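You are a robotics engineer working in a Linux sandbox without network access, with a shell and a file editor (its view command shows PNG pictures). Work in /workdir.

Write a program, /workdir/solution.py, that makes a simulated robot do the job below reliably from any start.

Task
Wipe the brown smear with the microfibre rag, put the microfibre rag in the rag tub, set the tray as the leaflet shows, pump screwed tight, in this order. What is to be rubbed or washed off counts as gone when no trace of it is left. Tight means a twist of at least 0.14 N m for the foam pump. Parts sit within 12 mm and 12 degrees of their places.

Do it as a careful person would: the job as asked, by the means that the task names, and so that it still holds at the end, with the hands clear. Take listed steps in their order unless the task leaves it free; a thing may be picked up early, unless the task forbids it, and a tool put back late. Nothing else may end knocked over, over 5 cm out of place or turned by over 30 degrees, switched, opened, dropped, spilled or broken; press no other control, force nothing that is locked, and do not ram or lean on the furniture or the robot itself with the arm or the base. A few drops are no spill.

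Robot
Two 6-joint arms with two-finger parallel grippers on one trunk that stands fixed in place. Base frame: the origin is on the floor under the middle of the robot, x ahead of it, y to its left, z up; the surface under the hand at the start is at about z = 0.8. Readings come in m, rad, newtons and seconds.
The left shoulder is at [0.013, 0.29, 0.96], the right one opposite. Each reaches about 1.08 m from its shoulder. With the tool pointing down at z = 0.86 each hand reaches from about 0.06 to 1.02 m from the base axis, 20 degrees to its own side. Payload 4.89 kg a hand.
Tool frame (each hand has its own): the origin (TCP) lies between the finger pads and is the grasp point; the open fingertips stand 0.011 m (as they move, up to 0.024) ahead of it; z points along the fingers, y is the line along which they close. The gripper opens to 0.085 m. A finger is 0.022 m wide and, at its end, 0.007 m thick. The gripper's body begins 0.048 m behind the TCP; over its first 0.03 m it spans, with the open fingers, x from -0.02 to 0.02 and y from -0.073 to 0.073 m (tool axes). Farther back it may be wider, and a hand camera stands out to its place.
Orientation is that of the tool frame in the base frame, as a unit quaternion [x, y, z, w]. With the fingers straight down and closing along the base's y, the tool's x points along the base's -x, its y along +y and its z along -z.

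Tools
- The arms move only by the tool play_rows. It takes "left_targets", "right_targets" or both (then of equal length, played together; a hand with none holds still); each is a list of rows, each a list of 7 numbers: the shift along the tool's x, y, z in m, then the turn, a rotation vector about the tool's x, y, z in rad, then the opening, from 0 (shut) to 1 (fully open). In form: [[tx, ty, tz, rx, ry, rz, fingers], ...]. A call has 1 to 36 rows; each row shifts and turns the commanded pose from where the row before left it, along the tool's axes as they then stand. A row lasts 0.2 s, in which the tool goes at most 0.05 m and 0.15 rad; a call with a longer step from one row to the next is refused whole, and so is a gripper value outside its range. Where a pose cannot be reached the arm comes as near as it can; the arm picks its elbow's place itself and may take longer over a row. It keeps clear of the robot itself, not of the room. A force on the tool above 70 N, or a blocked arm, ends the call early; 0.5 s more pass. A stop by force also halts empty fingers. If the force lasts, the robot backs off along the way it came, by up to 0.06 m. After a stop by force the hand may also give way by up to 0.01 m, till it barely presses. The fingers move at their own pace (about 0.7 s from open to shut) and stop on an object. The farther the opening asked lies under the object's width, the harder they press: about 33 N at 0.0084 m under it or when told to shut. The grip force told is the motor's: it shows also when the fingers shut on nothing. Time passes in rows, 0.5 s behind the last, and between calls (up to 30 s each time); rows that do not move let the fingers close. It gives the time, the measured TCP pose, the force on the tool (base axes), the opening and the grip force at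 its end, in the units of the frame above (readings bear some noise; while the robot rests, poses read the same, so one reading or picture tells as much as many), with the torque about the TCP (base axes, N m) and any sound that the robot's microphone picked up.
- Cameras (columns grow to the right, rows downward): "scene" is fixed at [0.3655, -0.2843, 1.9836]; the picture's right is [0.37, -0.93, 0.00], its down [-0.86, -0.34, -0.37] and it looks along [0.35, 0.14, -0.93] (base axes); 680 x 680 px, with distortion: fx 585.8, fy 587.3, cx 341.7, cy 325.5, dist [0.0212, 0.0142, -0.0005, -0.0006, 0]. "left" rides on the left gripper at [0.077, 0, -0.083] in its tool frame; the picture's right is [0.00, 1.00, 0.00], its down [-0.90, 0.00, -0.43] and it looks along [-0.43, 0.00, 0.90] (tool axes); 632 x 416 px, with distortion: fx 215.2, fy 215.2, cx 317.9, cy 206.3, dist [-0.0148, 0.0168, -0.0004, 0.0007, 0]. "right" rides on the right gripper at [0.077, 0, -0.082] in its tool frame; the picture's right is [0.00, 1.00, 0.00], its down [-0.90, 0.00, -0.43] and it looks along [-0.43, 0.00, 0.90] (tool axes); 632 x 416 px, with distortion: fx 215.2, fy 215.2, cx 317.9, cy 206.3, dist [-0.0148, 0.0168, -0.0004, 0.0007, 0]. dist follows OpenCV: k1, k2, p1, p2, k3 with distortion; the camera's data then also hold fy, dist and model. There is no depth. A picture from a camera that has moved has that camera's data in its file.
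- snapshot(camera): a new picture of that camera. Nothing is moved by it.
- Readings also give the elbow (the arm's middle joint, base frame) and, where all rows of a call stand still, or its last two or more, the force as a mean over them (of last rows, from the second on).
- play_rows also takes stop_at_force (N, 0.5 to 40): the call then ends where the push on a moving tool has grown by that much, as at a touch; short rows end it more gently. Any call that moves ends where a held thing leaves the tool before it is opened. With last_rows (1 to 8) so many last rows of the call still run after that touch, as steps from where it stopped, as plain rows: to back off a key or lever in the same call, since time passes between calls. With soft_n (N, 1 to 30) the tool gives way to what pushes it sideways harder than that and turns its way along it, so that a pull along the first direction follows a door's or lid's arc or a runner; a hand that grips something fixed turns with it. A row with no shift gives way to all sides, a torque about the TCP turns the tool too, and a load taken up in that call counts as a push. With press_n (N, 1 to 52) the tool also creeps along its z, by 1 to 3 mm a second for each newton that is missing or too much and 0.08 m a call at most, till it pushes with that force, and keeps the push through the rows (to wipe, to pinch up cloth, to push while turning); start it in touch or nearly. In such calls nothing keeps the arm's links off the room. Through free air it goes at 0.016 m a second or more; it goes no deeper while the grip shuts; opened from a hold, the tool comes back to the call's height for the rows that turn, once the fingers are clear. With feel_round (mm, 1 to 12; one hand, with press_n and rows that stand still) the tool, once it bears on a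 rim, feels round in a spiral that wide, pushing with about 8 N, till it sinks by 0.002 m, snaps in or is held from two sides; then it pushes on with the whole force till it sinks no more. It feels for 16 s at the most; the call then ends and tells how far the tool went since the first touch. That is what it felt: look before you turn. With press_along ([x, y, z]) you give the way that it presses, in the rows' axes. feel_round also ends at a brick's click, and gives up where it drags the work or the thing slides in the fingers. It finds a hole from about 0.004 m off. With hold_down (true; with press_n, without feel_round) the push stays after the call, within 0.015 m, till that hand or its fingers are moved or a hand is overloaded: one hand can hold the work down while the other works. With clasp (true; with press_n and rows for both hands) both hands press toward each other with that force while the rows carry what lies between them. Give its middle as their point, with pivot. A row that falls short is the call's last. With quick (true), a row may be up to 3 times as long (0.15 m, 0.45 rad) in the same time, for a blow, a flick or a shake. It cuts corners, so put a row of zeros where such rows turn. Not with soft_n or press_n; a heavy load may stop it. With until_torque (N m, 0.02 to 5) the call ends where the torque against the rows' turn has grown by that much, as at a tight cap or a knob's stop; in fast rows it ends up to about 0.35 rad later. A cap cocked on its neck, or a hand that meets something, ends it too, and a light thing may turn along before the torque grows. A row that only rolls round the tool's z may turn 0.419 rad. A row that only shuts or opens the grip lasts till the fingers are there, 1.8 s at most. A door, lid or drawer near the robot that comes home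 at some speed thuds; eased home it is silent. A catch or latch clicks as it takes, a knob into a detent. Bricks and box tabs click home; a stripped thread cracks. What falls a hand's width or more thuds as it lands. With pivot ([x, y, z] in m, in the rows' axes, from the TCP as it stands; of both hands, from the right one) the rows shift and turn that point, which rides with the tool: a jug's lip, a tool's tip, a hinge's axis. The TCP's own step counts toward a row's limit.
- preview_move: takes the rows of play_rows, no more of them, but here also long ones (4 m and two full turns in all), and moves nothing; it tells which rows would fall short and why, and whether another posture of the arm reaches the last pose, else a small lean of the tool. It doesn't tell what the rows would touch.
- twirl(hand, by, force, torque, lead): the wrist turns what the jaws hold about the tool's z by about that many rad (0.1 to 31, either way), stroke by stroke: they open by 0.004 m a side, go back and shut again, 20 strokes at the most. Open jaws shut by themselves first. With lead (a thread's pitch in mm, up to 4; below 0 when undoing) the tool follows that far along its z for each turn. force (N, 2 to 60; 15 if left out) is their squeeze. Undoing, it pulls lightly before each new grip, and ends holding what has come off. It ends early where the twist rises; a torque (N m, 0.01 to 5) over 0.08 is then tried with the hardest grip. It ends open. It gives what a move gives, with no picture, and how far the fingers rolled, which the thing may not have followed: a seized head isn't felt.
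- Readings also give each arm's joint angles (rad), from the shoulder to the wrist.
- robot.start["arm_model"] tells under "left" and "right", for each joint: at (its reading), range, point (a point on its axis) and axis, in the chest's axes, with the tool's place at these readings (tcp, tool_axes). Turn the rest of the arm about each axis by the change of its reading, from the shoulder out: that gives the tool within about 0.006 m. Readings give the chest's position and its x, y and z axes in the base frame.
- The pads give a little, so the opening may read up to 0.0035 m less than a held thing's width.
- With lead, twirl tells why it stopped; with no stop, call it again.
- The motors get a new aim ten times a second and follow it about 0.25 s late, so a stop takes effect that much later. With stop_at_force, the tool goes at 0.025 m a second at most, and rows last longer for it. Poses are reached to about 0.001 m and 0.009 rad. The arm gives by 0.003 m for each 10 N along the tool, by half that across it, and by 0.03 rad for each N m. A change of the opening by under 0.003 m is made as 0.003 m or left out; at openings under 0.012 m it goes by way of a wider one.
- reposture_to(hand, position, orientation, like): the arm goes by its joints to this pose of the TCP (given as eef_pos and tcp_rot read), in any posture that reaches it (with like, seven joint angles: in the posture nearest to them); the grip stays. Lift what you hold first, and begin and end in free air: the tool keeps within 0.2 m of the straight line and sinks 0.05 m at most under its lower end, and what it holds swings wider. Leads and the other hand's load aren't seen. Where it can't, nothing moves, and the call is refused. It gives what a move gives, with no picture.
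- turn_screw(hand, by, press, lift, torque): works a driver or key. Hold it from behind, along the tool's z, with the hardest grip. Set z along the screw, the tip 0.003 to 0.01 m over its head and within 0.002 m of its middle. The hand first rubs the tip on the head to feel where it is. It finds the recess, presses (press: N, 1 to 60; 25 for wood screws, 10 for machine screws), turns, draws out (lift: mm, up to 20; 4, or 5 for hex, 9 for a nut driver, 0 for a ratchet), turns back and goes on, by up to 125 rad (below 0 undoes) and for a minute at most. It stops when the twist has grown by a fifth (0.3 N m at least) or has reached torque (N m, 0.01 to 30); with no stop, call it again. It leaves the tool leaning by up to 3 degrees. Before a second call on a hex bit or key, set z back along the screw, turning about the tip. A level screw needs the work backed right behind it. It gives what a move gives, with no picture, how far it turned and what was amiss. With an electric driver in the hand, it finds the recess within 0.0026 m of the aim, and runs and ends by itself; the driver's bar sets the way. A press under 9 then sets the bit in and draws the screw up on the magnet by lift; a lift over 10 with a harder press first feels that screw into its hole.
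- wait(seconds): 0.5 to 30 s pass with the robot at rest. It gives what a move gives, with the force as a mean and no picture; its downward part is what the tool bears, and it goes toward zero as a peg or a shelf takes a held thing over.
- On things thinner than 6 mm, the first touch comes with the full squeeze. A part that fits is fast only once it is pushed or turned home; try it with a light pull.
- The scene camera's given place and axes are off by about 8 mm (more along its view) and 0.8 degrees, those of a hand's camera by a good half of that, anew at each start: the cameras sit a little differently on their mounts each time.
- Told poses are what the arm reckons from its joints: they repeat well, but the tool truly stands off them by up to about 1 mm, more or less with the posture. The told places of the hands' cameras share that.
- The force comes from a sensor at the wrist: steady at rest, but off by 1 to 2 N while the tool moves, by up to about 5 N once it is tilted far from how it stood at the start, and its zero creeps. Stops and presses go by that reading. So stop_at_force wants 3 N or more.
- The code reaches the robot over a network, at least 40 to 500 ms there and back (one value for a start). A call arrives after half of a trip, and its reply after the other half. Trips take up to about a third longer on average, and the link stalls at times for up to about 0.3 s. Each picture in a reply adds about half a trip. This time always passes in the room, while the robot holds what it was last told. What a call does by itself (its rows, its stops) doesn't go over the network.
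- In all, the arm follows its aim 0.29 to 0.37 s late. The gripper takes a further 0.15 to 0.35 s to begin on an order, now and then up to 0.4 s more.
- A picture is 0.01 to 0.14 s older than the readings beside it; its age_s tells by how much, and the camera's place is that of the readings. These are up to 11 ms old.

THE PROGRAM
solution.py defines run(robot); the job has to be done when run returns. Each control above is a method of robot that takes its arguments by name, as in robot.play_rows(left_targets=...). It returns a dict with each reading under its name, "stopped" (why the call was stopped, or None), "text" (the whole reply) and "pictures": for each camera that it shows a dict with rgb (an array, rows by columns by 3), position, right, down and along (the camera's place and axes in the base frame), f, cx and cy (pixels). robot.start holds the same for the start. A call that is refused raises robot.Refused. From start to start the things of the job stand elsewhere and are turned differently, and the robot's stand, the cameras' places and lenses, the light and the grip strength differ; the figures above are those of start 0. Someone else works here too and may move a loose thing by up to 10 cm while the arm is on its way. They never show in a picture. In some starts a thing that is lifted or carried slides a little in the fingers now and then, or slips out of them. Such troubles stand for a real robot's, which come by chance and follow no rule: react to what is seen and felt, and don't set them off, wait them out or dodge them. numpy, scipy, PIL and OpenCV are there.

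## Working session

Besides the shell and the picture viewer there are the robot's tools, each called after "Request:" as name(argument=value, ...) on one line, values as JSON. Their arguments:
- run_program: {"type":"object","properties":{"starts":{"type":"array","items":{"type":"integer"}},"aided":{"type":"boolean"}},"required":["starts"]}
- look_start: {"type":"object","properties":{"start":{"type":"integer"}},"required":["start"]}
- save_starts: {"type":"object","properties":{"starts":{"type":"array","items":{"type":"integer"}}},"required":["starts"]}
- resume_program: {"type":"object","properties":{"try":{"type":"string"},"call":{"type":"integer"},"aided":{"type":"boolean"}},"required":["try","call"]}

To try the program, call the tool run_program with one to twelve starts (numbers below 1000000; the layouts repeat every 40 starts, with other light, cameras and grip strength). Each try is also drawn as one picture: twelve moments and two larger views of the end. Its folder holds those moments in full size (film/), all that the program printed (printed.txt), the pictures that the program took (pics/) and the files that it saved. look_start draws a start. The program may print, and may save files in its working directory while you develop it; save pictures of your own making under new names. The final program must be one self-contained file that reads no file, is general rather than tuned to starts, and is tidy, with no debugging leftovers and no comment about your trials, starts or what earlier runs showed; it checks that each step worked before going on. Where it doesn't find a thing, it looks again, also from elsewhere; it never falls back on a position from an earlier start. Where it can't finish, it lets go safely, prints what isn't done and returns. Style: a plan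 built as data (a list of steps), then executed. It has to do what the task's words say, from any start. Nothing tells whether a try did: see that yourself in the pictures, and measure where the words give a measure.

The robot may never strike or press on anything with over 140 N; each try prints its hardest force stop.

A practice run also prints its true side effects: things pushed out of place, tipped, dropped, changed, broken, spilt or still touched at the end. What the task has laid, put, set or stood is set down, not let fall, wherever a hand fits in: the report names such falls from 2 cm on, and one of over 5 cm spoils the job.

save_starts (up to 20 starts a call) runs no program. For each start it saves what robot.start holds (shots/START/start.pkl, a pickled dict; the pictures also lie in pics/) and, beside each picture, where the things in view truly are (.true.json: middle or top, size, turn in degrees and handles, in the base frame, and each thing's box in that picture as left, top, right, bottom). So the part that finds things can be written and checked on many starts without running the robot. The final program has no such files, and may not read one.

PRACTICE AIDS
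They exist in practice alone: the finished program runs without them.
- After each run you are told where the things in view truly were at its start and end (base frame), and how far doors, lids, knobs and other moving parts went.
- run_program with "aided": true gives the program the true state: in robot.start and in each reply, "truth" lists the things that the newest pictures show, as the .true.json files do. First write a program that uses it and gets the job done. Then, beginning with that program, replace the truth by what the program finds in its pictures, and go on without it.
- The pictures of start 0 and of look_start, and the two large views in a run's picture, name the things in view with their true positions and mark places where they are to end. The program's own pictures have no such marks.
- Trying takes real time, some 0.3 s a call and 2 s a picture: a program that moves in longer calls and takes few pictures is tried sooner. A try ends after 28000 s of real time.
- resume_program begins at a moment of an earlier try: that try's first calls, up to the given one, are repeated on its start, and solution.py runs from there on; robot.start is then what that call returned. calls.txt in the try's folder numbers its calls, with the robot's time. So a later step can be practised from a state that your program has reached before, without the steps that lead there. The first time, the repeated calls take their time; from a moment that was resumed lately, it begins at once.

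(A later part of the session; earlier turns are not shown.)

Request:
run_program(starts=[2207,2168,2169,2170,2171,2172,2173,2174], aided=false)

```text
start 2207: the program ran to its end; ended at 745 s after 338 calls; force stops 0; side effects: none; picture: runs/062_start2207/film.png
truly, at the start (base frame, m): microfibre rag middle [0.579, 0.014, 0.807], its own corners [[0.474, 0.054, 0.805], [0.471, 0.042, 0.808], [0.668, 0.07, 0.807], [0.672, 0.072, 0.805]], 53% lying open; brown smear middle [0.578, 0.285, 0.8], turned -90.0 degrees; tub top [0.64, 0.533, 0.804], turned -78.0 degrees; guest tray middle [0.583, 0.014, 0.812], turned -91.0 degrees; foam wash bottle middle [0.785, -0.407, 0.862], turned 97.0 degrees; miniature block middle [0.59, -0.402, 0.812], turned 82.0 degrees; body lotion miniature middle [0.587, -0.257, 0.841], turned 47.0 degrees; mouth rinse miniature middle [0.439, -0.265, 0.841], turned -111.0 degrees; face gel miniature middle [0.515, -0.198, 0.841], turned 177.0 degrees; tooth glass middle [0.779, 0.25, 0.843], turned 174.0 degrees; glass cover middle [0.658, 0.245, 0.808], turned -67.0 degrees; tooth glass middle [0.721, 0.362, 0.843], turned 6.0 degrees; glass cover middle [0.56, 0.345, 0.808], turned 61.0 degrees; china dish middle [0.365, -0.323, 0.808], turned 82.0 degrees; guest soap middle [0.879, -0.47, 0.811], turned -115.0 degrees; foam pump middle [0.704, -0.386, 0.811], turned 126.0 degrees
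truly, at the end (base frame, m): microfibre rag middle [0.631, 0.54, 0.816], its own corners [[0.597, 0.565, 0.805], [0.592, 0.546, 0.805], [0.615, 0.596, 0.805], [0.614, 0.593, 0.805]], 33% lying open; tub top [0.64, 0.533, 0.804], turned -78.0 degrees; guest tray middle [0.583, 0.014, 0.812], turned -91.0 degrees; foam wash bottle middle [0.668, 0.011, 0.866], turned -92.0 degrees; miniature block middle [0.504, 0.017, 0.816], turned 89.0 degrees; body lotion miniature middle [0.504, 0.057, 0.85], turned -92.0 degrees; mouth rinse miniature middle [0.504, 0.017, 0.85], turned -88.0 degrees; face gel miniature middle [0.504, -0.024, 0.85], turned -94.0 degrees; tooth glass middle [0.603, 0.102, 0.847], turned 154.0 degrees; glass cover middle [0.597, -0.076, 0.884], turned -83.0 degrees; tooth glass middle [0.598, -0.076, 0.847], turned -34.0 degrees; glass cover middle [0.602, 0.102, 0.884], turned 46.0 degrees; china dish middle [0.583, 0.013, 0.812], turned -91.0 degrees; guest soap middle [0.585, 0.012, 0.819], turned -91.0 degrees; foam pump middle [0.66, 0.01, 0.904], turned -87.0 degrees
done: find the things
done: clear the smear
done: wipe the smear
done: put the rag in the tub
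done: leave the tub in its place
done: leave the tray in its place
done: stand the bottle on the tray
done: put the pump in the bottle
the pump is tight after 9.4 rad, under a twist of 0.26 N m
done: screw the pump tight
done: put the bottle in its place
done: put the dish in its place
done: put the soap in its place
done: put the right glass in its place
done: put the left glass in its place
done: put the right cover in its place
done: put the left cover in its place
done: put the block in its place
done: put the orange miniature in its place
done: put the blue miniature in its place
done: put the pink miniature in its place
done: check the tray
done: clear the hands

start 2168: the program ran to its end; ended at 878 s after 333 calls; force stops 0; side effects: none; picture: runs/062_start2168/film.png
truly, at the start (base frame, m): microfibre rag middle [0.695, -0.138, 0.807], its own corners [[0.587, -0.106, 0.805], [0.585, -0.118, 0.808], [0.779, -0.076, 0.807], [0.783, -0.074, 0.805]], 53% lying open; brown smear middle [0.628, 0.135, 0.8], turned -90.0 degrees; tub top [0.677, 0.371, 0.804], turned -72.0 degrees; guest tray middle [0.699, -0.138, 0.812], turned -87.0 degrees; foam wash bottle middle [0.68, -0.68, 0.862], turned -72.0 degrees; miniature block middle [0.656, -0.47, 0.812], turned 155.0 degrees; body lotion miniature middle [0.701, -0.573, 0.841], turned -4.0 degrees; mouth rinse miniature middle [0.439, -0.456, 0.841], turned -62.0 degrees; face gel miniature middle [0.75, -0.342, 0.841], turned -11.0 degrees; tooth glass middle [0.928, 0.14, 0.843], turned -13.0 degrees; glass cover middle [0.797, 0.135, 0.808], turned 26.0 degrees; tooth glass middle [0.684, 0.196, 0.843], turned -179.0 degrees; glass cover middle [0.686, 0.11, 0.808],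 turned -158.0 degrees; china dish middle [0.807, -0.503, 0.808], turned 64.0 degrees; guest soap middle [0.964, -0.542, 0.811], turned 33.0 degrees; foam pump middle [0.545, -0.373, 0.811], turned -61.0 degrees
truly, at the end (base frame, m): microfibre rag middle [0.678, 0.374, 0.817], its own corners [[0.62, 0.388, 0.806], [0.591, 0.335, 0.806], [0.696, 0.446, 0.807], [0.693, 0.445, 0.805]], 33% lying open; tub top [0.677, 0.371, 0.804], turned -72.0 degrees; guest tray middle [0.699, -0.138, 0.812], turned -87.0 degrees; foam wash bottle middle [0.783, -0.134, 0.866], turned -88.0 degrees; miniature block middle [0.621, -0.143, 0.816], turned -86.0 degrees; body lotion miniature middle [0.619, -0.104, 0.85], turned -86.0 degrees; mouth rinse miniature middle [0.622, -0.143, 0.85], turned -85.0 degrees; face gel miniature middle [0.624, -0.182, 0.85], turned -87.0 degrees; tooth glass middle [0.721, -0.227, 0.847], turned -30.0 degrees; glass cover middle [0.72, -0.227, 0.884], turned 7.0 degrees; tooth glass middle [0.711, -0.048, 0.847], turned 152.0 degrees; glass cover middle [0.711, -0.048, 0.884], turned -169.0 degrees; china dish middle [0.697, -0.139, 0.812], turned 93.0 degrees; guest soap middle [0.697, -0.138, 0.819], turned 93.0 degrees; foam pump middle [0.775, -0.135, 0.904], turned -82.0 degrees
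done: find the things
done: clear the smear
done: wipe the smear
done: put the rag in the tub
done: leave the tub in its place
done: leave the tray in its place
done: stand the bottle on the tray
the pump has caught 0.013 m above its place
done: put the pump in the bottle
the pump is tight after 9.4 rad, under a twist of 0.26 N m
done: screw the pump tight
done: put the bottle in its place
done: put the dish in its place
done: put the soap in its place
done: put the right glass in its place
done: put the left glass in its place
done: put the right cover in its place
done: put the left cover in its place
done: put the block in its place
done: put the orange miniature in its place
done: put the blue miniature in its place
done: put the pink miniature in its place
done: check the tray
done: clear the hands

start 2169: the program ran to its end; ended at 872 s after 385 calls; force stops 0; side effects: none; picture: runs/062_start2169/film.png
truly, at the start (base frame, m): microfibre rag middle [0.599, -0.103, 0.807], its own corners [[0.492, -0.069, 0.805], [0.49, -0.081, 0.808], [0.685, -0.042, 0.807], [0.689, -0.04, 0.805]], 53% lying open; brown smear middle [0.628, 0.185, 0.8], turned -90.0 degrees; tub top [0.694, 0.392, 0.804], turned -92.0 degrees; guest tray middle [0.603, -0.103, 0.812], turned -88.0 degrees; foam wash bottle middle [0.784, -0.415, 0.862], turned 164.0 degrees; miniature block middle [0.649, -0.377, 0.812], turned -105.0 degrees; body lotion miniature middle [0.44, -0.409, 0.841], turned -138.0 degrees; mouth rinse miniature middle [0.628, -0.613, 0.841], turned -161.0 degrees; face gel miniature middle [0.641, -0.495, 0.841], turned 157.0 degrees; tooth glass middle [0.753, 0.188, 0.843], turned -178.0 degrees; glass cover middle [0.879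, 0.173, 0.808], turned -82.0 degrees; tooth glass middle [0.654, 0.215, 0.843], turned 166.0 degrees; glass cover middle [0.555, 0.146, 0.808], turned 98.0 degrees; china dish middle [0.512, -0.495, 0.808], turned -7.0 degrees; guest soap middle [0.986, -0.452, 0.811], turned 4.0 degrees; foam pump middle [0.523, -0.35, 0.811], turned -24.0 degrees
truly, at the end (base frame, m): microfibre rag middle [0.695, 0.384, 0.816], its own corners [[0.693, 0.345, 0.805], [0.719, 0.335, 0.806], [0.638, 0.341, 0.807], [0.64, 0.338, 0.805]], 34% lying open; guest tray middle [0.603, -0.103, 0.812], turned -88.0 degrees; foam wash bottle middle [0.686, -0.101, 0.866], turned -89.0 degrees; miniature block middle [0.524, -0.107, 0.816], turned -88.0 degrees; body lotion miniature middle [0.523, -0.067, 0.85], turned -89.0 degrees; mouth rinse miniature middle [0.525, -0.107, 0.85], turned -88.0 degrees; face gel miniature middle [0.526, -0.148, 0.85], turned -87.0 degrees; tooth glass middle [0.625, -0.19, 0.847], turned 129.0 degrees; glass cover middle [0.625, -0.189, 0.884], turned -116.0 degrees; tooth glass middle [0.618, -0.013, 0.847], turned 148.0 degrees; glass cover middle [0.618, -0.013, 0.884], turned 44.0 degrees; china dish middle [0.603, -0.103, 0.812], turned 93.0 degrees; guest soap middle [0.603, -0.102, 0.819], turned 93.0 degrees; foam pump middle [0.679, -0.102, 0.904], turned -88.0 degrees
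done: find the things
setback (clear the smear): the left cover was not gripped: the fingers stand 0.0544 m apart
the left cover is 0.071 m from where it was
done: clear the smear
done: wipe the smear
done: put the rag in the tub
done: leave the tub in its place
done: leave the tray in its place
done: stand the bottle on the tray
the pump is 0.020 m from where it was
done: put the pump in the bottle
the pump is tight after 9.5 rad, under a twist of 0.74 N m
done: screw the pump tight
done: put the bottle in its place
done: put the dish in its place
done: put the soap in its place
done: put the right glass in its place
done: put the left glass in its place
done: put the right cover in its place
done: put the left cover in its place
done: put the block in its place
done: put the orange miniature in its place
done: put the blue miniature in its place
done: put the pink miniature in its place
done: check the tray
done: clear the hands

start 2170: the program ran to its end; ended at 833 s after 337 calls; force stops 0; side effects: none; picture: runs/062_start2170/film.png
truly, at the start (base frame, m): microfibre rag middle [0.72, -0.014, 0.807], its own corners [[0.616, 0.028, 0.805], [0.613, 0.016, 0.808], [0.81, 0.041, 0.807], [0.814, 0.042, 0.805]], 53% lying open; brown smear middle [0.628, 0.285, 0.8], turned -90.0 degrees; tub top [0.687, 0.418, 0.804], turned -86.0 degrees; guest tray middle [0.724, -0.014, 0.812], turned -92.0 degrees; foam wash bottle middle [0.683, -0.445, 0.862], turned 36.0 degrees; miniature block middle [0.545, -0.532, 0.812], turned 116.0 degrees; body lotion miniature middle [0.879, -0.381, 0.841], turned 121.0 degrees; mouth rinse miniature middle [0.38, -0.252, 0.841], turned -110.0 degrees; face gel miniature middle [0.677, -0.263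, 0.841], turned 90.0 degrees; tooth glass middle [0.592, 0.215, 0.843], turned 64.0 degrees; glass cover middle [0.713, 0.242, 0.808], turned 78.0 degrees; tooth glass middle [0.93, 0.292, 0.843], turned -33.0 degrees; glass cover middle [0.8, 0.249, 0.808], turned 4.0 degrees; china dish middle [0.828, -0.486, 0.808], turned -101.0 degrees; guest soap middle [0.971, -0.352, 0.811], turned 162.0 degrees; foam pump middle [0.514, -0.278, 0.811], turned -32.0 degrees
truly, at the end (base frame, m): microfibre rag middle [0.696, 0.419, 0.814], its own corners [[0.701, 0.378, 0.805], [0.718, 0.378, 0.805], [0.622, 0.395, 0.805], [0.633, 0.389, 0.805]], 34% lying open; tub top [0.69, 0.431, 0.804], turned -91.0 degrees; guest tray middle [0.724, -0.014, 0.812], turned -92.0 degrees; foam wash bottle middle [0.805, -0.018, 0.866], turned -93.0 degrees; miniature block middle [0.646, -0.011, 0.816], turned 87.0 degrees; body lotion miniature middle [0.648, 0.028, 0.85], turned -92.0 degrees; mouth rinse miniature middle [0.646, -0.012, 0.85], turned -93.0 degrees; face gel miniature middle [0.644, -0.051, 0.85], turned -91.0 degrees; tooth glass middle [0.745, 0.074, 0.847], turned 66.0 degrees; glass cover middle [0.738, -0.103, 0.884], turned 66.0 degrees; tooth glass middle [0.738, -0.103, 0.847], turned -42.0 degrees; glass cover middle [0.746, 0.073, 0.884], turned -17.0 degrees; china dish middle [0.724, -0.014, 0.812], turned -93.0 degrees; guest soap middle [0.725, -0.013, 0.819], turned 87.0 degrees; foam pump middle [0.798, -0.017, 0.904], turned -93.0 degrees
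done: find the things
done: clear the smear
done: wipe the smear
the tub is 0.012 m from where it was
done: put the rag in the tub
done: leave the tub in its place
done: leave the tray in its place
done: stand the bottle on the tray
done: put the pump in the bottle
the pump is tight after 9.4 rad, under a twist of 0.47 N m
done: screw the pump tight
done: put the bottle in its place
done: put the dish in its place
done: put the soap in its place
done: put the right glass in its place
done: put the left glass in its place
done: put the right cover in its place
done: put the left cover in its place
done: put the block in its place
done: put the orange miniature in its place
done: put the blue miniature in its place
done: put the pink miniature in its place
done: check the tray
done: clear the hands

start 2171: the program ran to its end; ended at 747 s after 333 calls; force stops 0; side effects: none; picture: runs/062_start2171/film.png
truly, at the start (base frame, m): microfibre rag middle [0.664, -0.103, 0.807], its own corners [[0.563, -0.053, 0.805], [0.559, -0.065, 0.808], [0.757, -0.056, 0.807], [0.762, -0.054, 0.805]], 53% lying open; brown smear middle [0.578, 0.185, 0.8], turned -90.0 degrees; tub top [0.767, 0.387, 0.804], turned -90.0 degrees; guest tray middle [0.667, -0.104, 0.812], turned -97.0 degrees; foam wash bottle middle [0.655, -0.546, 0.862], turned -150.0 degrees; miniature block middle [0.528, -0.372, 0.812], turned 36.0 degrees; body lotion miniature middle [0.623, -0.642, 0.841], turned -5.0 degrees; mouth rinse miniature middle [0.868, -0.468, 0.841], turned 83.0 degrees; face gel miniature middle [0.944, -0.54, 0.841], turned -84.0 degrees; tooth glass middle [0.803, 0.173, 0.843], turned 123.0 degrees; glass cover middle [0.531, 0.154,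 0.808], turned -156.0 degrees; tooth glass middle [0.899, 0.208, 0.843], turned 92.0 degrees; glass cover middle [0.69, 0.18, 0.808], turned -160.0 degrees; china dish middle [0.359, -0.449, 0.808], turned 39.0 degrees; guest soap middle [0.767, -0.48, 0.811], turned -61.0 degrees; foam pump middle [0.906, -0.397, 0.811], turned 86.0 degrees
truly, at the end (base frame, m): microfibre rag middle [0.764, 0.392, 0.816], its own corners [[0.714, 0.412, 0.806], [0.675, 0.401, 0.805], [0.771, 0.453, 0.805], [0.769, 0.445, 0.805]], 35% lying open; guest tray middle [0.668, -0.104, 0.812], turned -97.0 degrees; foam wash bottle middle [0.752, -0.116, 0.866], turned -96.0 degrees; miniature block middle [0.589, -0.095, 0.816], turned 84.0 degrees; body lotion miniature middle [0.594, -0.055, 0.85], turned -95.0 degrees; mouth rinse miniature middle [0.59, -0.095, 0.85], turned -98.0 degrees; face gel miniature middle [0.585, -0.134, 0.85], turned -93.0 degrees; tooth glass middle [0.675, -0.194, 0.847], turned 104.0 degrees; glass cover middle [0.696, -0.018, 0.884], turned 177.0 degrees; tooth glass middle [0.696, -0.017, 0.847], turned 70.0 degrees; glass cover middle [0.675, -0.194, 0.884], turned 173.0 degrees; china dish middle [0.667, -0.103, 0.812], turned -97.0 degrees; guest soap middle [0.668, -0.103, 0.819], turned -97.0 degrees; foam pump middle [0.745, -0.114, 0.904], turned -100.0 degrees
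done: find the things
done: clear the smear
done: wipe the smear
done: put the rag in the tub
done: leave the tub in its place
done: leave the tray in its place
done: stand the bottle on the tray
done: put the pump in the bottle
the pump is tight after 9.5 rad, under a twist of 0.51 N m
done: screw the pump tight
done: put the bottle in its place
done: put the dish in its place
done: put the soap in its place
done: put the right glass in its place
done: put the left glass in its place
done: put the right cover in its place
done: put the left cover in its place
done: put the block in its place
done: put the orange miniature in its place
done: put the blue miniature in its place
done: put the pink miniature in its place
done: check the tray
done: clear the hands

start 2172: the program ran to its end; ended at 801 s after 330 calls; force stops 0; side effects: none; picture: runs/062_start2172/film.png
truly, at the start (base frame, m): microfibre rag middle [0.632, -0.044, 0.807], its own corners [[0.528, -0.004, 0.805], [0.524, -0.016, 0.808], [0.721, 0.012, 0.807], [0.726, 0.014, 0.805]], 53% lying open; brown smear middle [0.578, 0.235, 0.8], turned -90.0 degrees; tub top [0.61, 0.461, 0.804], turned -119.0 degrees; guest tray middle [0.636, -0.044, 0.812], turned -91.0 degrees; foam wash bottle middle [0.65, -0.387, 0.862], turned -172.0 degrees; miniature block middle [0.453, -0.319, 0.812], turned 78.0 degrees; body lotion miniature middle [0.957, -0.354, 0.841], turned -127.0 degrees; mouth rinse miniature middle [0.862, -0.436, 0.841], turned -89.0 degrees; face gel miniature middle [0.388, -0.451, 0.841], turned 54.0 degrees; tooth glass middle [0.701, 0.214, 0.843], turned -3.0 degrees; glass cover middle [0.583, 0.203, 0.808], turned -132.0 degrees; tooth glass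 middle [0.896, 0.255, 0.843], turned 163.0 degrees; glass cover middle [0.81, 0.307, 0.808], turned -69.0 degrees; china dish middle [0.648, -0.526, 0.808], turned -118.0 degrees; guest soap middle [0.614, -0.264, 0.811], turned -148.0 degrees; foam pump middle [0.792, -0.253, 0.893], turned 27.0 degrees
truly, at the end (base frame, m): microfibre rag middle [0.599, 0.456, 0.816], its own corners [[0.575, 0.409, 0.805], [0.598, 0.411, 0.805], [0.534, 0.428, 0.807], [0.537, 0.427, 0.805]], 31% lying open; tub top [0.61, 0.461, 0.804], turned -119.0 degrees; guest tray middle [0.636, -0.044, 0.812], turned -91.0 degrees; foam wash bottle middle [0.721, -0.049, 0.866], turned -90.0 degrees; miniature block middle [0.558, -0.041, 0.816], turned 89.0 degrees; body lotion miniature middle [0.56, -0.002, 0.85], turned -93.0 degrees; mouth rinse miniature middle [0.558, -0.041, 0.85], turned -93.0 degrees; face gel miniature middle [0.558, -0.081, 0.85], turned -91.0 degrees; tooth glass middle [0.657, 0.044, 0.847], turned -34.0 degrees; glass cover middle [0.656, 0.045, 0.884], turned -133.0 degrees; tooth glass middle [0.653, -0.135, 0.847], turned 125.0 degrees; glass cover middle [0.653, -0.135, 0.884], turned -103.0 degrees; china dish middle [0.635, -0.045, 0.812], turned -91.0 degrees; guest soap middle [0.634, -0.044, 0.819], turned -91.0 degrees; foam pump middle [0.713, -0.049, 0.904], turned -91.0 degrees
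done: find the things
done: clear the smear
done: wipe the smear
done: put the rag in the tub
done: leave the tub in its place
done: leave the tray in its place
done: stand the bottle on the tray
the pump has caught 0.013 m above its place
done: put the pump in the bottle
the pump is tight after 9.4 rad, under a twist of 0.53 N m
done: screw the pump tight
done: put the bottle in its place
done: put the dish in its place
done: put the soap in its place
done: put the right glass in its place
done: put the left glass in its place
done: put the right cover in its place
done: put the left cover in its place
done: put the block in its place
done: put the orange miniature in its place
done: put the blue miniature in its place
done: put the pink miniature in its place
done: check the tray
done: clear the hands

start 2173: the program ran to its end; ended at 752 s after 336 calls; force stops 0; side effects: none; picture: runs/062_start2173/film.png
truly, at the start (base frame, m): microfibre rag middle [0.629, -0.11, 0.807], its own corners [[0.524, -0.072, 0.805], [0.521, -0.084, 0.808], [0.717, -0.052, 0.807], [0.721, -0.05, 0.805]], 53% lying open; brown smear middle [0.678, 0.185, 0.8], turned -90.0 degrees; tub top [0.867, 0.355, 0.804], turned -78.0 degrees; guest tray middle [0.633, -0.11, 0.812], turned -90.0 degrees; foam wash bottle middle [0.787, -0.472, 0.862], turned -18.0 degrees; miniature block middle [0.51, -0.342, 0.812], turned 150.0 degrees; body lotion miniature middle [0.568, -0.479, 0.841], turned -8.0 degrees; mouth rinse miniature middle [0.705, -0.594, 0.841], turned 178.0 degrees; face gel miniature middle [0.945, -0.514, 0.841], turned -8.0 degrees; tooth glass middle [0.845, 0.032, 0.843], turned 155.0 degrees; glass cover middle [0.895, 0.157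, 0.808], turned -163.0 degrees; tooth glass middle [0.612, 0.174, 0.843], turned 92.0 degrees; glass cover middle [0.706, 0.098, 0.808], turned -23.0 degrees; china dish middle [0.708, -0.36, 0.808], turned -91.0 degrees; guest soap middle [0.787, -0.316, 0.811], turned -162.0 degrees; foam pump middle [1.002, -0.393, 0.811], turned 24.0 degrees
truly, at the end (base frame, m): microfibre rag middle [0.861, 0.361, 0.815], its own corners [[0.832, 0.378, 0.805], [0.813, 0.369, 0.805], [0.855, 0.42, 0.807], [0.858, 0.421, 0.805]], 34% lying open; tub top [0.867, 0.355, 0.804], turned -78.0 degrees; guest tray middle [0.633, -0.11, 0.812], turned -90.0 degrees; foam wash bottle middle [0.718, -0.11, 0.866], turned -91.0 degrees; miniature block middle [0.555, -0.111, 0.816], turned 90.0 degrees; body lotion miniature middle [0.556, -0.07, 0.85], turned -91.0 degrees; mouth rinse miniature middle [0.555, -0.111, 0.85], turned -90.0 degrees; face gel miniature middle [0.555, -0.151, 0.85], turned -89.0 degrees; tooth glass middle [0.652, -0.198, 0.847], turned 138.0 degrees; glass cover middle [0.65, -0.021, 0.884], turned -179.0 degrees; tooth glass middle [0.651, -0.021, 0.847], turned 63.0 degrees; glass cover middle [0.652, -0.199, 0.884], turned -66.0 degrees; china dish middle [0.633, -0.11, 0.812], turned -90.0 degrees; guest soap middle [0.634, -0.11, 0.819], turned -89.0 degrees; foam pump middle [0.71, -0.109, 0.904], turned -93.0 degrees
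done: find the things
done: clear the smear
done: wipe the smear
done: put the rag in the tub
done: leave the tub in its place
done: leave the tray in its place
done: stand the bottle on the tray
done: put the pump in the bottle
the pump is tight after 9.5 rad, under a twist of 0.47 N m
done: screw the pump tight
done: put the bottle in its place
done: put the dish in its place
done: put the soap in its place
done: put the right glass in its place
done: put the left glass in its place
done: put the right cover in its place
done: put the left cover in its place
done: put the block in its place
done: put the orange miniature in its place
done: put the blue miniature in its place
done: put the pink miniature in its place
done: check the tray
done: clear the hands

start 2174: the program ran to its end; ended at 780 s after 368 calls; force stops 0; side effects: none; picture: runs/062_start2174/film.png
truly, at the start (base frame, m): microfibre rag middle [0.656, -0.103, 0.807], its own corners [[0.552, -0.06, 0.805], [0.548, -0.072, 0.808], [0.746, -0.05, 0.807], [0.751, -0.048, 0.805]], 53% lying open; brown smear middle [0.578, 0.185, 0.8], turned -90.0 degrees; tub top [0.588, 0.433, 0.804], turned -72.0 degrees; guest tray middle [0.66, -0.104, 0.812], turned -93.0 degrees; foam wash bottle middle [0.682, -0.453, 0.862], turned -113.0 degrees; miniature block middle [0.674, -0.592, 0.812], turned -94.0 degrees; body lotion miniature middle [0.667, -0.351, 0.841], turned 18.0 degrees; mouth rinse miniature middle [0.846, -0.364, 0.841], turned 108.0 degrees; face gel miniature middle [0.465, -0.288, 0.841], turned 5.0 degrees; tooth glass middle [0.712, 0.135, 0.843], turned 166.0 degrees; glass cover middle [0.518, 0.136, 0.808], turned 128.0 degrees; tooth glass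 middle [0.795, 0.271, 0.843], turned -175.0 degrees; glass cover middle [0.622, 0.272, 0.808], turned -103.0 degrees; china dish middle [0.524, -0.413, 0.808], turned -20.0 degrees; guest soap middle [0.775, -0.501, 0.811], turned 46.0 degrees; foam pump middle [0.904, -0.539, 0.811], turned 57.0 degrees
truly, at the end (base frame, m): microfibre rag middle [0.583, 0.44, 0.816], its own corners [[0.549, 0.452, 0.805], [0.492, 0.432, 0.807], [0.586, 0.483, 0.805], [0.588, 0.477, 0.813]], 37% lying open; guest tray middle [0.66, -0.103, 0.812], turned -93.0 degrees; foam wash bottle middle [0.742, -0.11, 0.866], turned -93.0 degrees; miniature block middle [0.581, -0.1, 0.816], turned -93.0 degrees; body lotion miniature middle [0.583, -0.061, 0.85], turned -94.0 degrees; mouth rinse miniature middle [0.58, -0.1, 0.85], turned -93.0 degrees; face gel miniature middle [0.579, -0.14, 0.85], turned -94.0 degrees; tooth glass middle [0.674, -0.195, 0.847], turned 177.0 degrees; glass cover middle [0.674, -0.196, 0.884], turned 105.0 degrees; tooth glass middle [0.682, -0.016, 0.847], turned 160.0 degrees; glass cover middle [0.682, -0.017, 0.884], turned -135.0 degrees; china dish middle [0.66, -0.104, 0.812], turned 86.0 degrees; guest soap middle [0.661, -0.103, 0.819], turned 88.0 degrees; foam pump middle [0.734, -0.11, 0.904], turned -93.0 degrees; rag tub middle [0.588, 0.433, 0.822], turned -72.0 degrees
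done: find the things
done: clear the smear
done: wipe the smear
done: put the rag in the tub
done: leave the tub in its place
done: leave the tray in its place
done: stand the bottle on the tray
done: put the pump in the bottle
the pump is tight after 9.5 rad, under a twist of 0.60 N m
done: screw the pump tight
done: put the bottle in its place
setback (put the dish in its place): the dish cannot be set down there as it is held
done: put the dish in its place
done: put the soap in its place
done: put the right glass in its place
done: put the left glass in its place
done: put the right cover in its place
done: put the left cover in its place
done: put the block in its place
done: put the orange miniature in its place
done: put the blue miniature in its place
done: put the pink miniature in its place
done: check the tray
done: clear the hands
```

```bash
cd /workdir && cat meas.py; head -2 ends_052.txt; cat > ends_062.txt <<'E'
2207|578 285|583 14 -91|668 11 -92|504 17 89|504 57 -92|504 17 -88|504 -24 -94|603 102|597 -76|598 -76|602 102|583 13 -91|585 12 -91|660 10 -87
2168|628 135|699 -138 -87|783 -134 -88|621 -143 -86|619 -104 -86|622 -143 -85|624 -182 -87|721 -227|720 -227|711 -48|711 -48|697 -139 93|697 -138 93|775 -135 -82
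2169|628 185|603 -103 -88|686 -101 -89|524 -107 -88|523 -67 -89|525 -107 -88|526 -148 -87|625 -190|625 -189|618 -13|618 -13|603 -103 93|603 -102 93|679 -102 -88
2170|628 285|724 -14 -92|805 -18 -93|646 -11 87|648 28 -92|646 -12 -93|644 -51 -91|745 74|738 -103|738 -103|746 73|724 -14 -93|725 -13 87|798 -17 -93
2171|578 185|668 -104 -97|752 -116 -96|589 -95 84|594 -55 -95|590 -95 -98|585 -134 -93|675 -194|696 -18|696 -17|675 -194|667 -103 -97|668 -103 -97|745 -114 -100
2172|578 235|636 -44 -91|721 -49 -90|558 -41 89|560 -2 -93|558 -41 -93|558 -81 -91|657 44|656 45|653 -135|653 -135|635 -45 -91|634 -44 -91|713 -49 -91
2173|678 185|633 -110 -90|718 -110 -91|555 -111 90|556 -70 -91|555 -111 -90|555 -151 -89|652 -198|650 -21|651 -21|652 -199|633 -110 -90|634 -110 -89|710 -109 -93
2174|578 185|660 -103 -93|742 -110 -93|581 -100 -93|583 -61 -94|580 -100 -93|579 -140 -94|674 -195|674 -196|682 -16|682 -17|660 -104 86|661 -103 88|734 -110 -93
E
OMP_NUM_THREADS=1 python meas.py 062; cmp solution.py final_062.py
```

```text
"""rows: start | smear xy | tray | bottle | block | 3 minis | glass,glass,cover,cover | dish | soap | pump  (mm, deg)"""
import sys,glob,json,os,cv2,numpy as np
from util import grid,save
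run=sys.argv[1]; ims=[]
for line in open(f'ends_{run}.txt'):
    s,*g=[p.split() for p in line.split('|')]; s=s[0]; g=[np.array(p,float) for p in g]
    smear,tray,bot,blk,minis,rnd,dish,soap,pump=g
    a=np.radians(tray[2]+90); Rm=np.array([[np.cos(a),-np.sin(a)],[np.sin(a),np.cos(a)]])
    def d(p,t): return np.linalg.norm(p[:2]-tray[:2]-Rm@t)
    def ang(p,per=360): return abs((p[2]-tray[2]+per/2)%per-per/2)
    ds=[d(bot,[84.8,0]),d(blk,[-79.4,0]),d(dish,[0,0]),d(soap,[0,0]),d(pump,[77.3,0])]+[d(m,[-79.4,y]) for m,y in zip(minis.reshape(3,3),(40,0,-40))]+[min(d(p,[17.6,y]) for y in(89,-89)) for p in rnd.reshape(4,2)]
    an=[ang(bot),ang(pump),ang(blk,180),ang(dish,180),ang(soap,180)]+[ang(m) for m in minis.reshape(3,3)]
    print(s,'worst %.1f mm, %.0f deg'%(max(ds),max(an)))
    P=np.r_[smear/1e3,.8]; c=[]
    for f in glob.glob(f'runs/{run}_start{s}/pics/*.json'):
        n=int(os.path.basename(f).split('_')[0]); j=json.load(open(f))
        if 'scene' in f or n<25 or 'position' not in j: continue
        v=P-j['position']; z=v@j['along']; u=np.array([v@j['right']/z*j['f']+j['cx'],v@j['down']/z*j['f']+j['cy']])
        if z>0 and abs(np.linalg.norm(v)-.33)<.1 and np.linalg.norm(u-[318,158])<14: c.append((n,f,u))
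    c.sort(key=lambda x:x[0])
    for n,f,u in (c[0],c[-1]):
        im=cv2.imread(f[:-5]+'.png')[...,::-1]; x,y=u.astype(int); im=cv2.resize(im[y-85:y+85,x-95:x+95],None,fx=1.5,fy=1.5); cv2.putText(im,f'{s}:{n}',(4,16),0,.55,(255,255,0),2); ims.append(im)
save('v/a.png',grid(ims,4))
2041|578 185|668 -97 -90|751 -100 -91|589 -98 90|590 -58 -91 589 -98 -89 590 -138 -91|688 -186 686 -9 687 -8 687 -186|668 -97 -90|668 -98 -90|744 -100 -84
2045|578 185|556 -109 -88|639 -102 -91|478 -111 -88|477 -70 -85 479 -110 -89 480 -151 -89|582 -199 572 -20 571 -20 582 -200|555 -109 93|557 -108 -88|632 -102 -92
Traceback (most recent call last):
  File "/workdir/meas.py", line 7, in <module>
    smear,tray,bot,blk,minis,rnd,dish,soap,pump=g
    ^^^^^^^^^^^^^^^^^^^^^^^^^^^^^^^^^^^^^^^^^^^
ValueError: too many values to unpack (expected 9)
```

View /workdir/v/a.png

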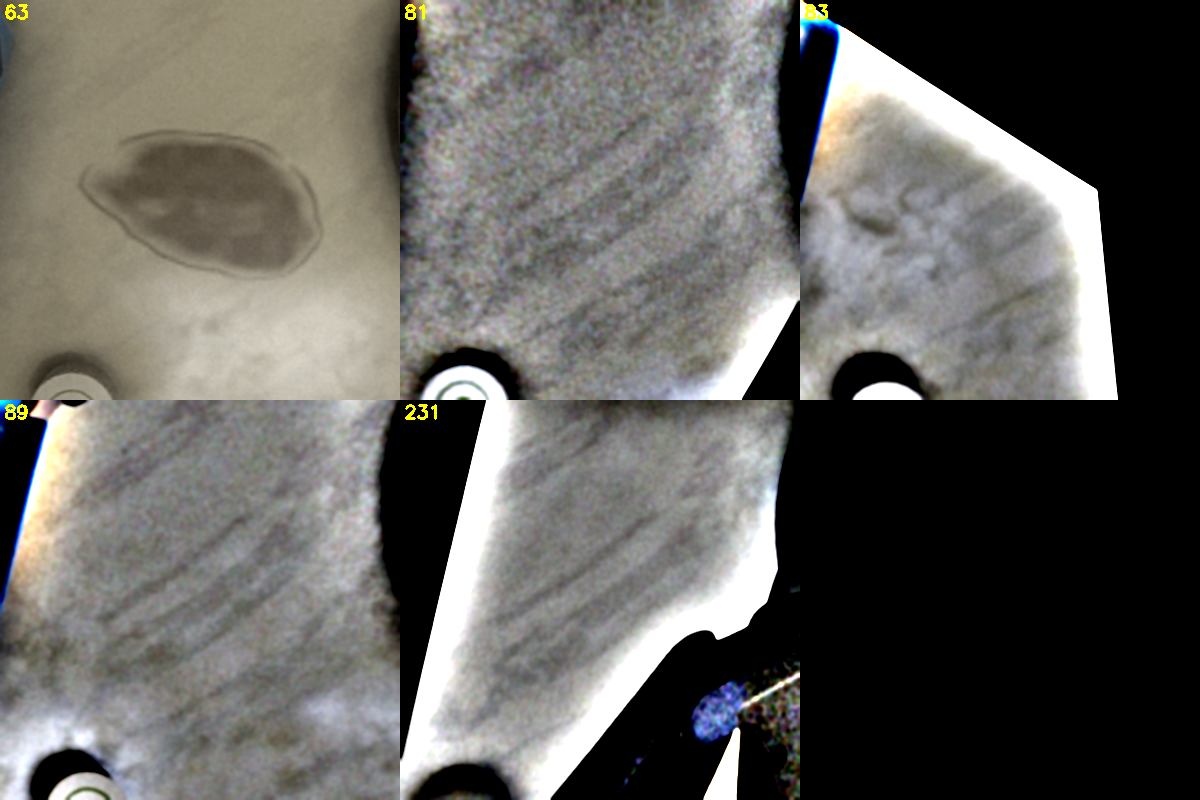

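```bash
cd /workdir && sed -i "s/    smear,tray,bot,blk,minis,rnd,dish,soap,pump=g/    if len(g)==14: g=g[:4]+[np.concatenate(g[4:7]),np.concatenate(g[7:11])]+g[11:]\n    smear,tray,bot,blk,minis,rnd,dish,soap,pump=g/" meas.py && OMP_NUM_THREADS=1 python meas.py 062
```

```text
2207 worst 2.8 mm, 4 deg
2168 worst 2.4 mm, 5 deg
2169 worst 2.7 mm, 1 deg
2170 worst 3.9 mm, 1 deg
2171 worst 1.7 mm, 4 deg
2172 worst 3.7 mm, 2 deg
2173 worst 2.4 mm, 3 deg
2174 worst 4.4 mm, 1 deg
```

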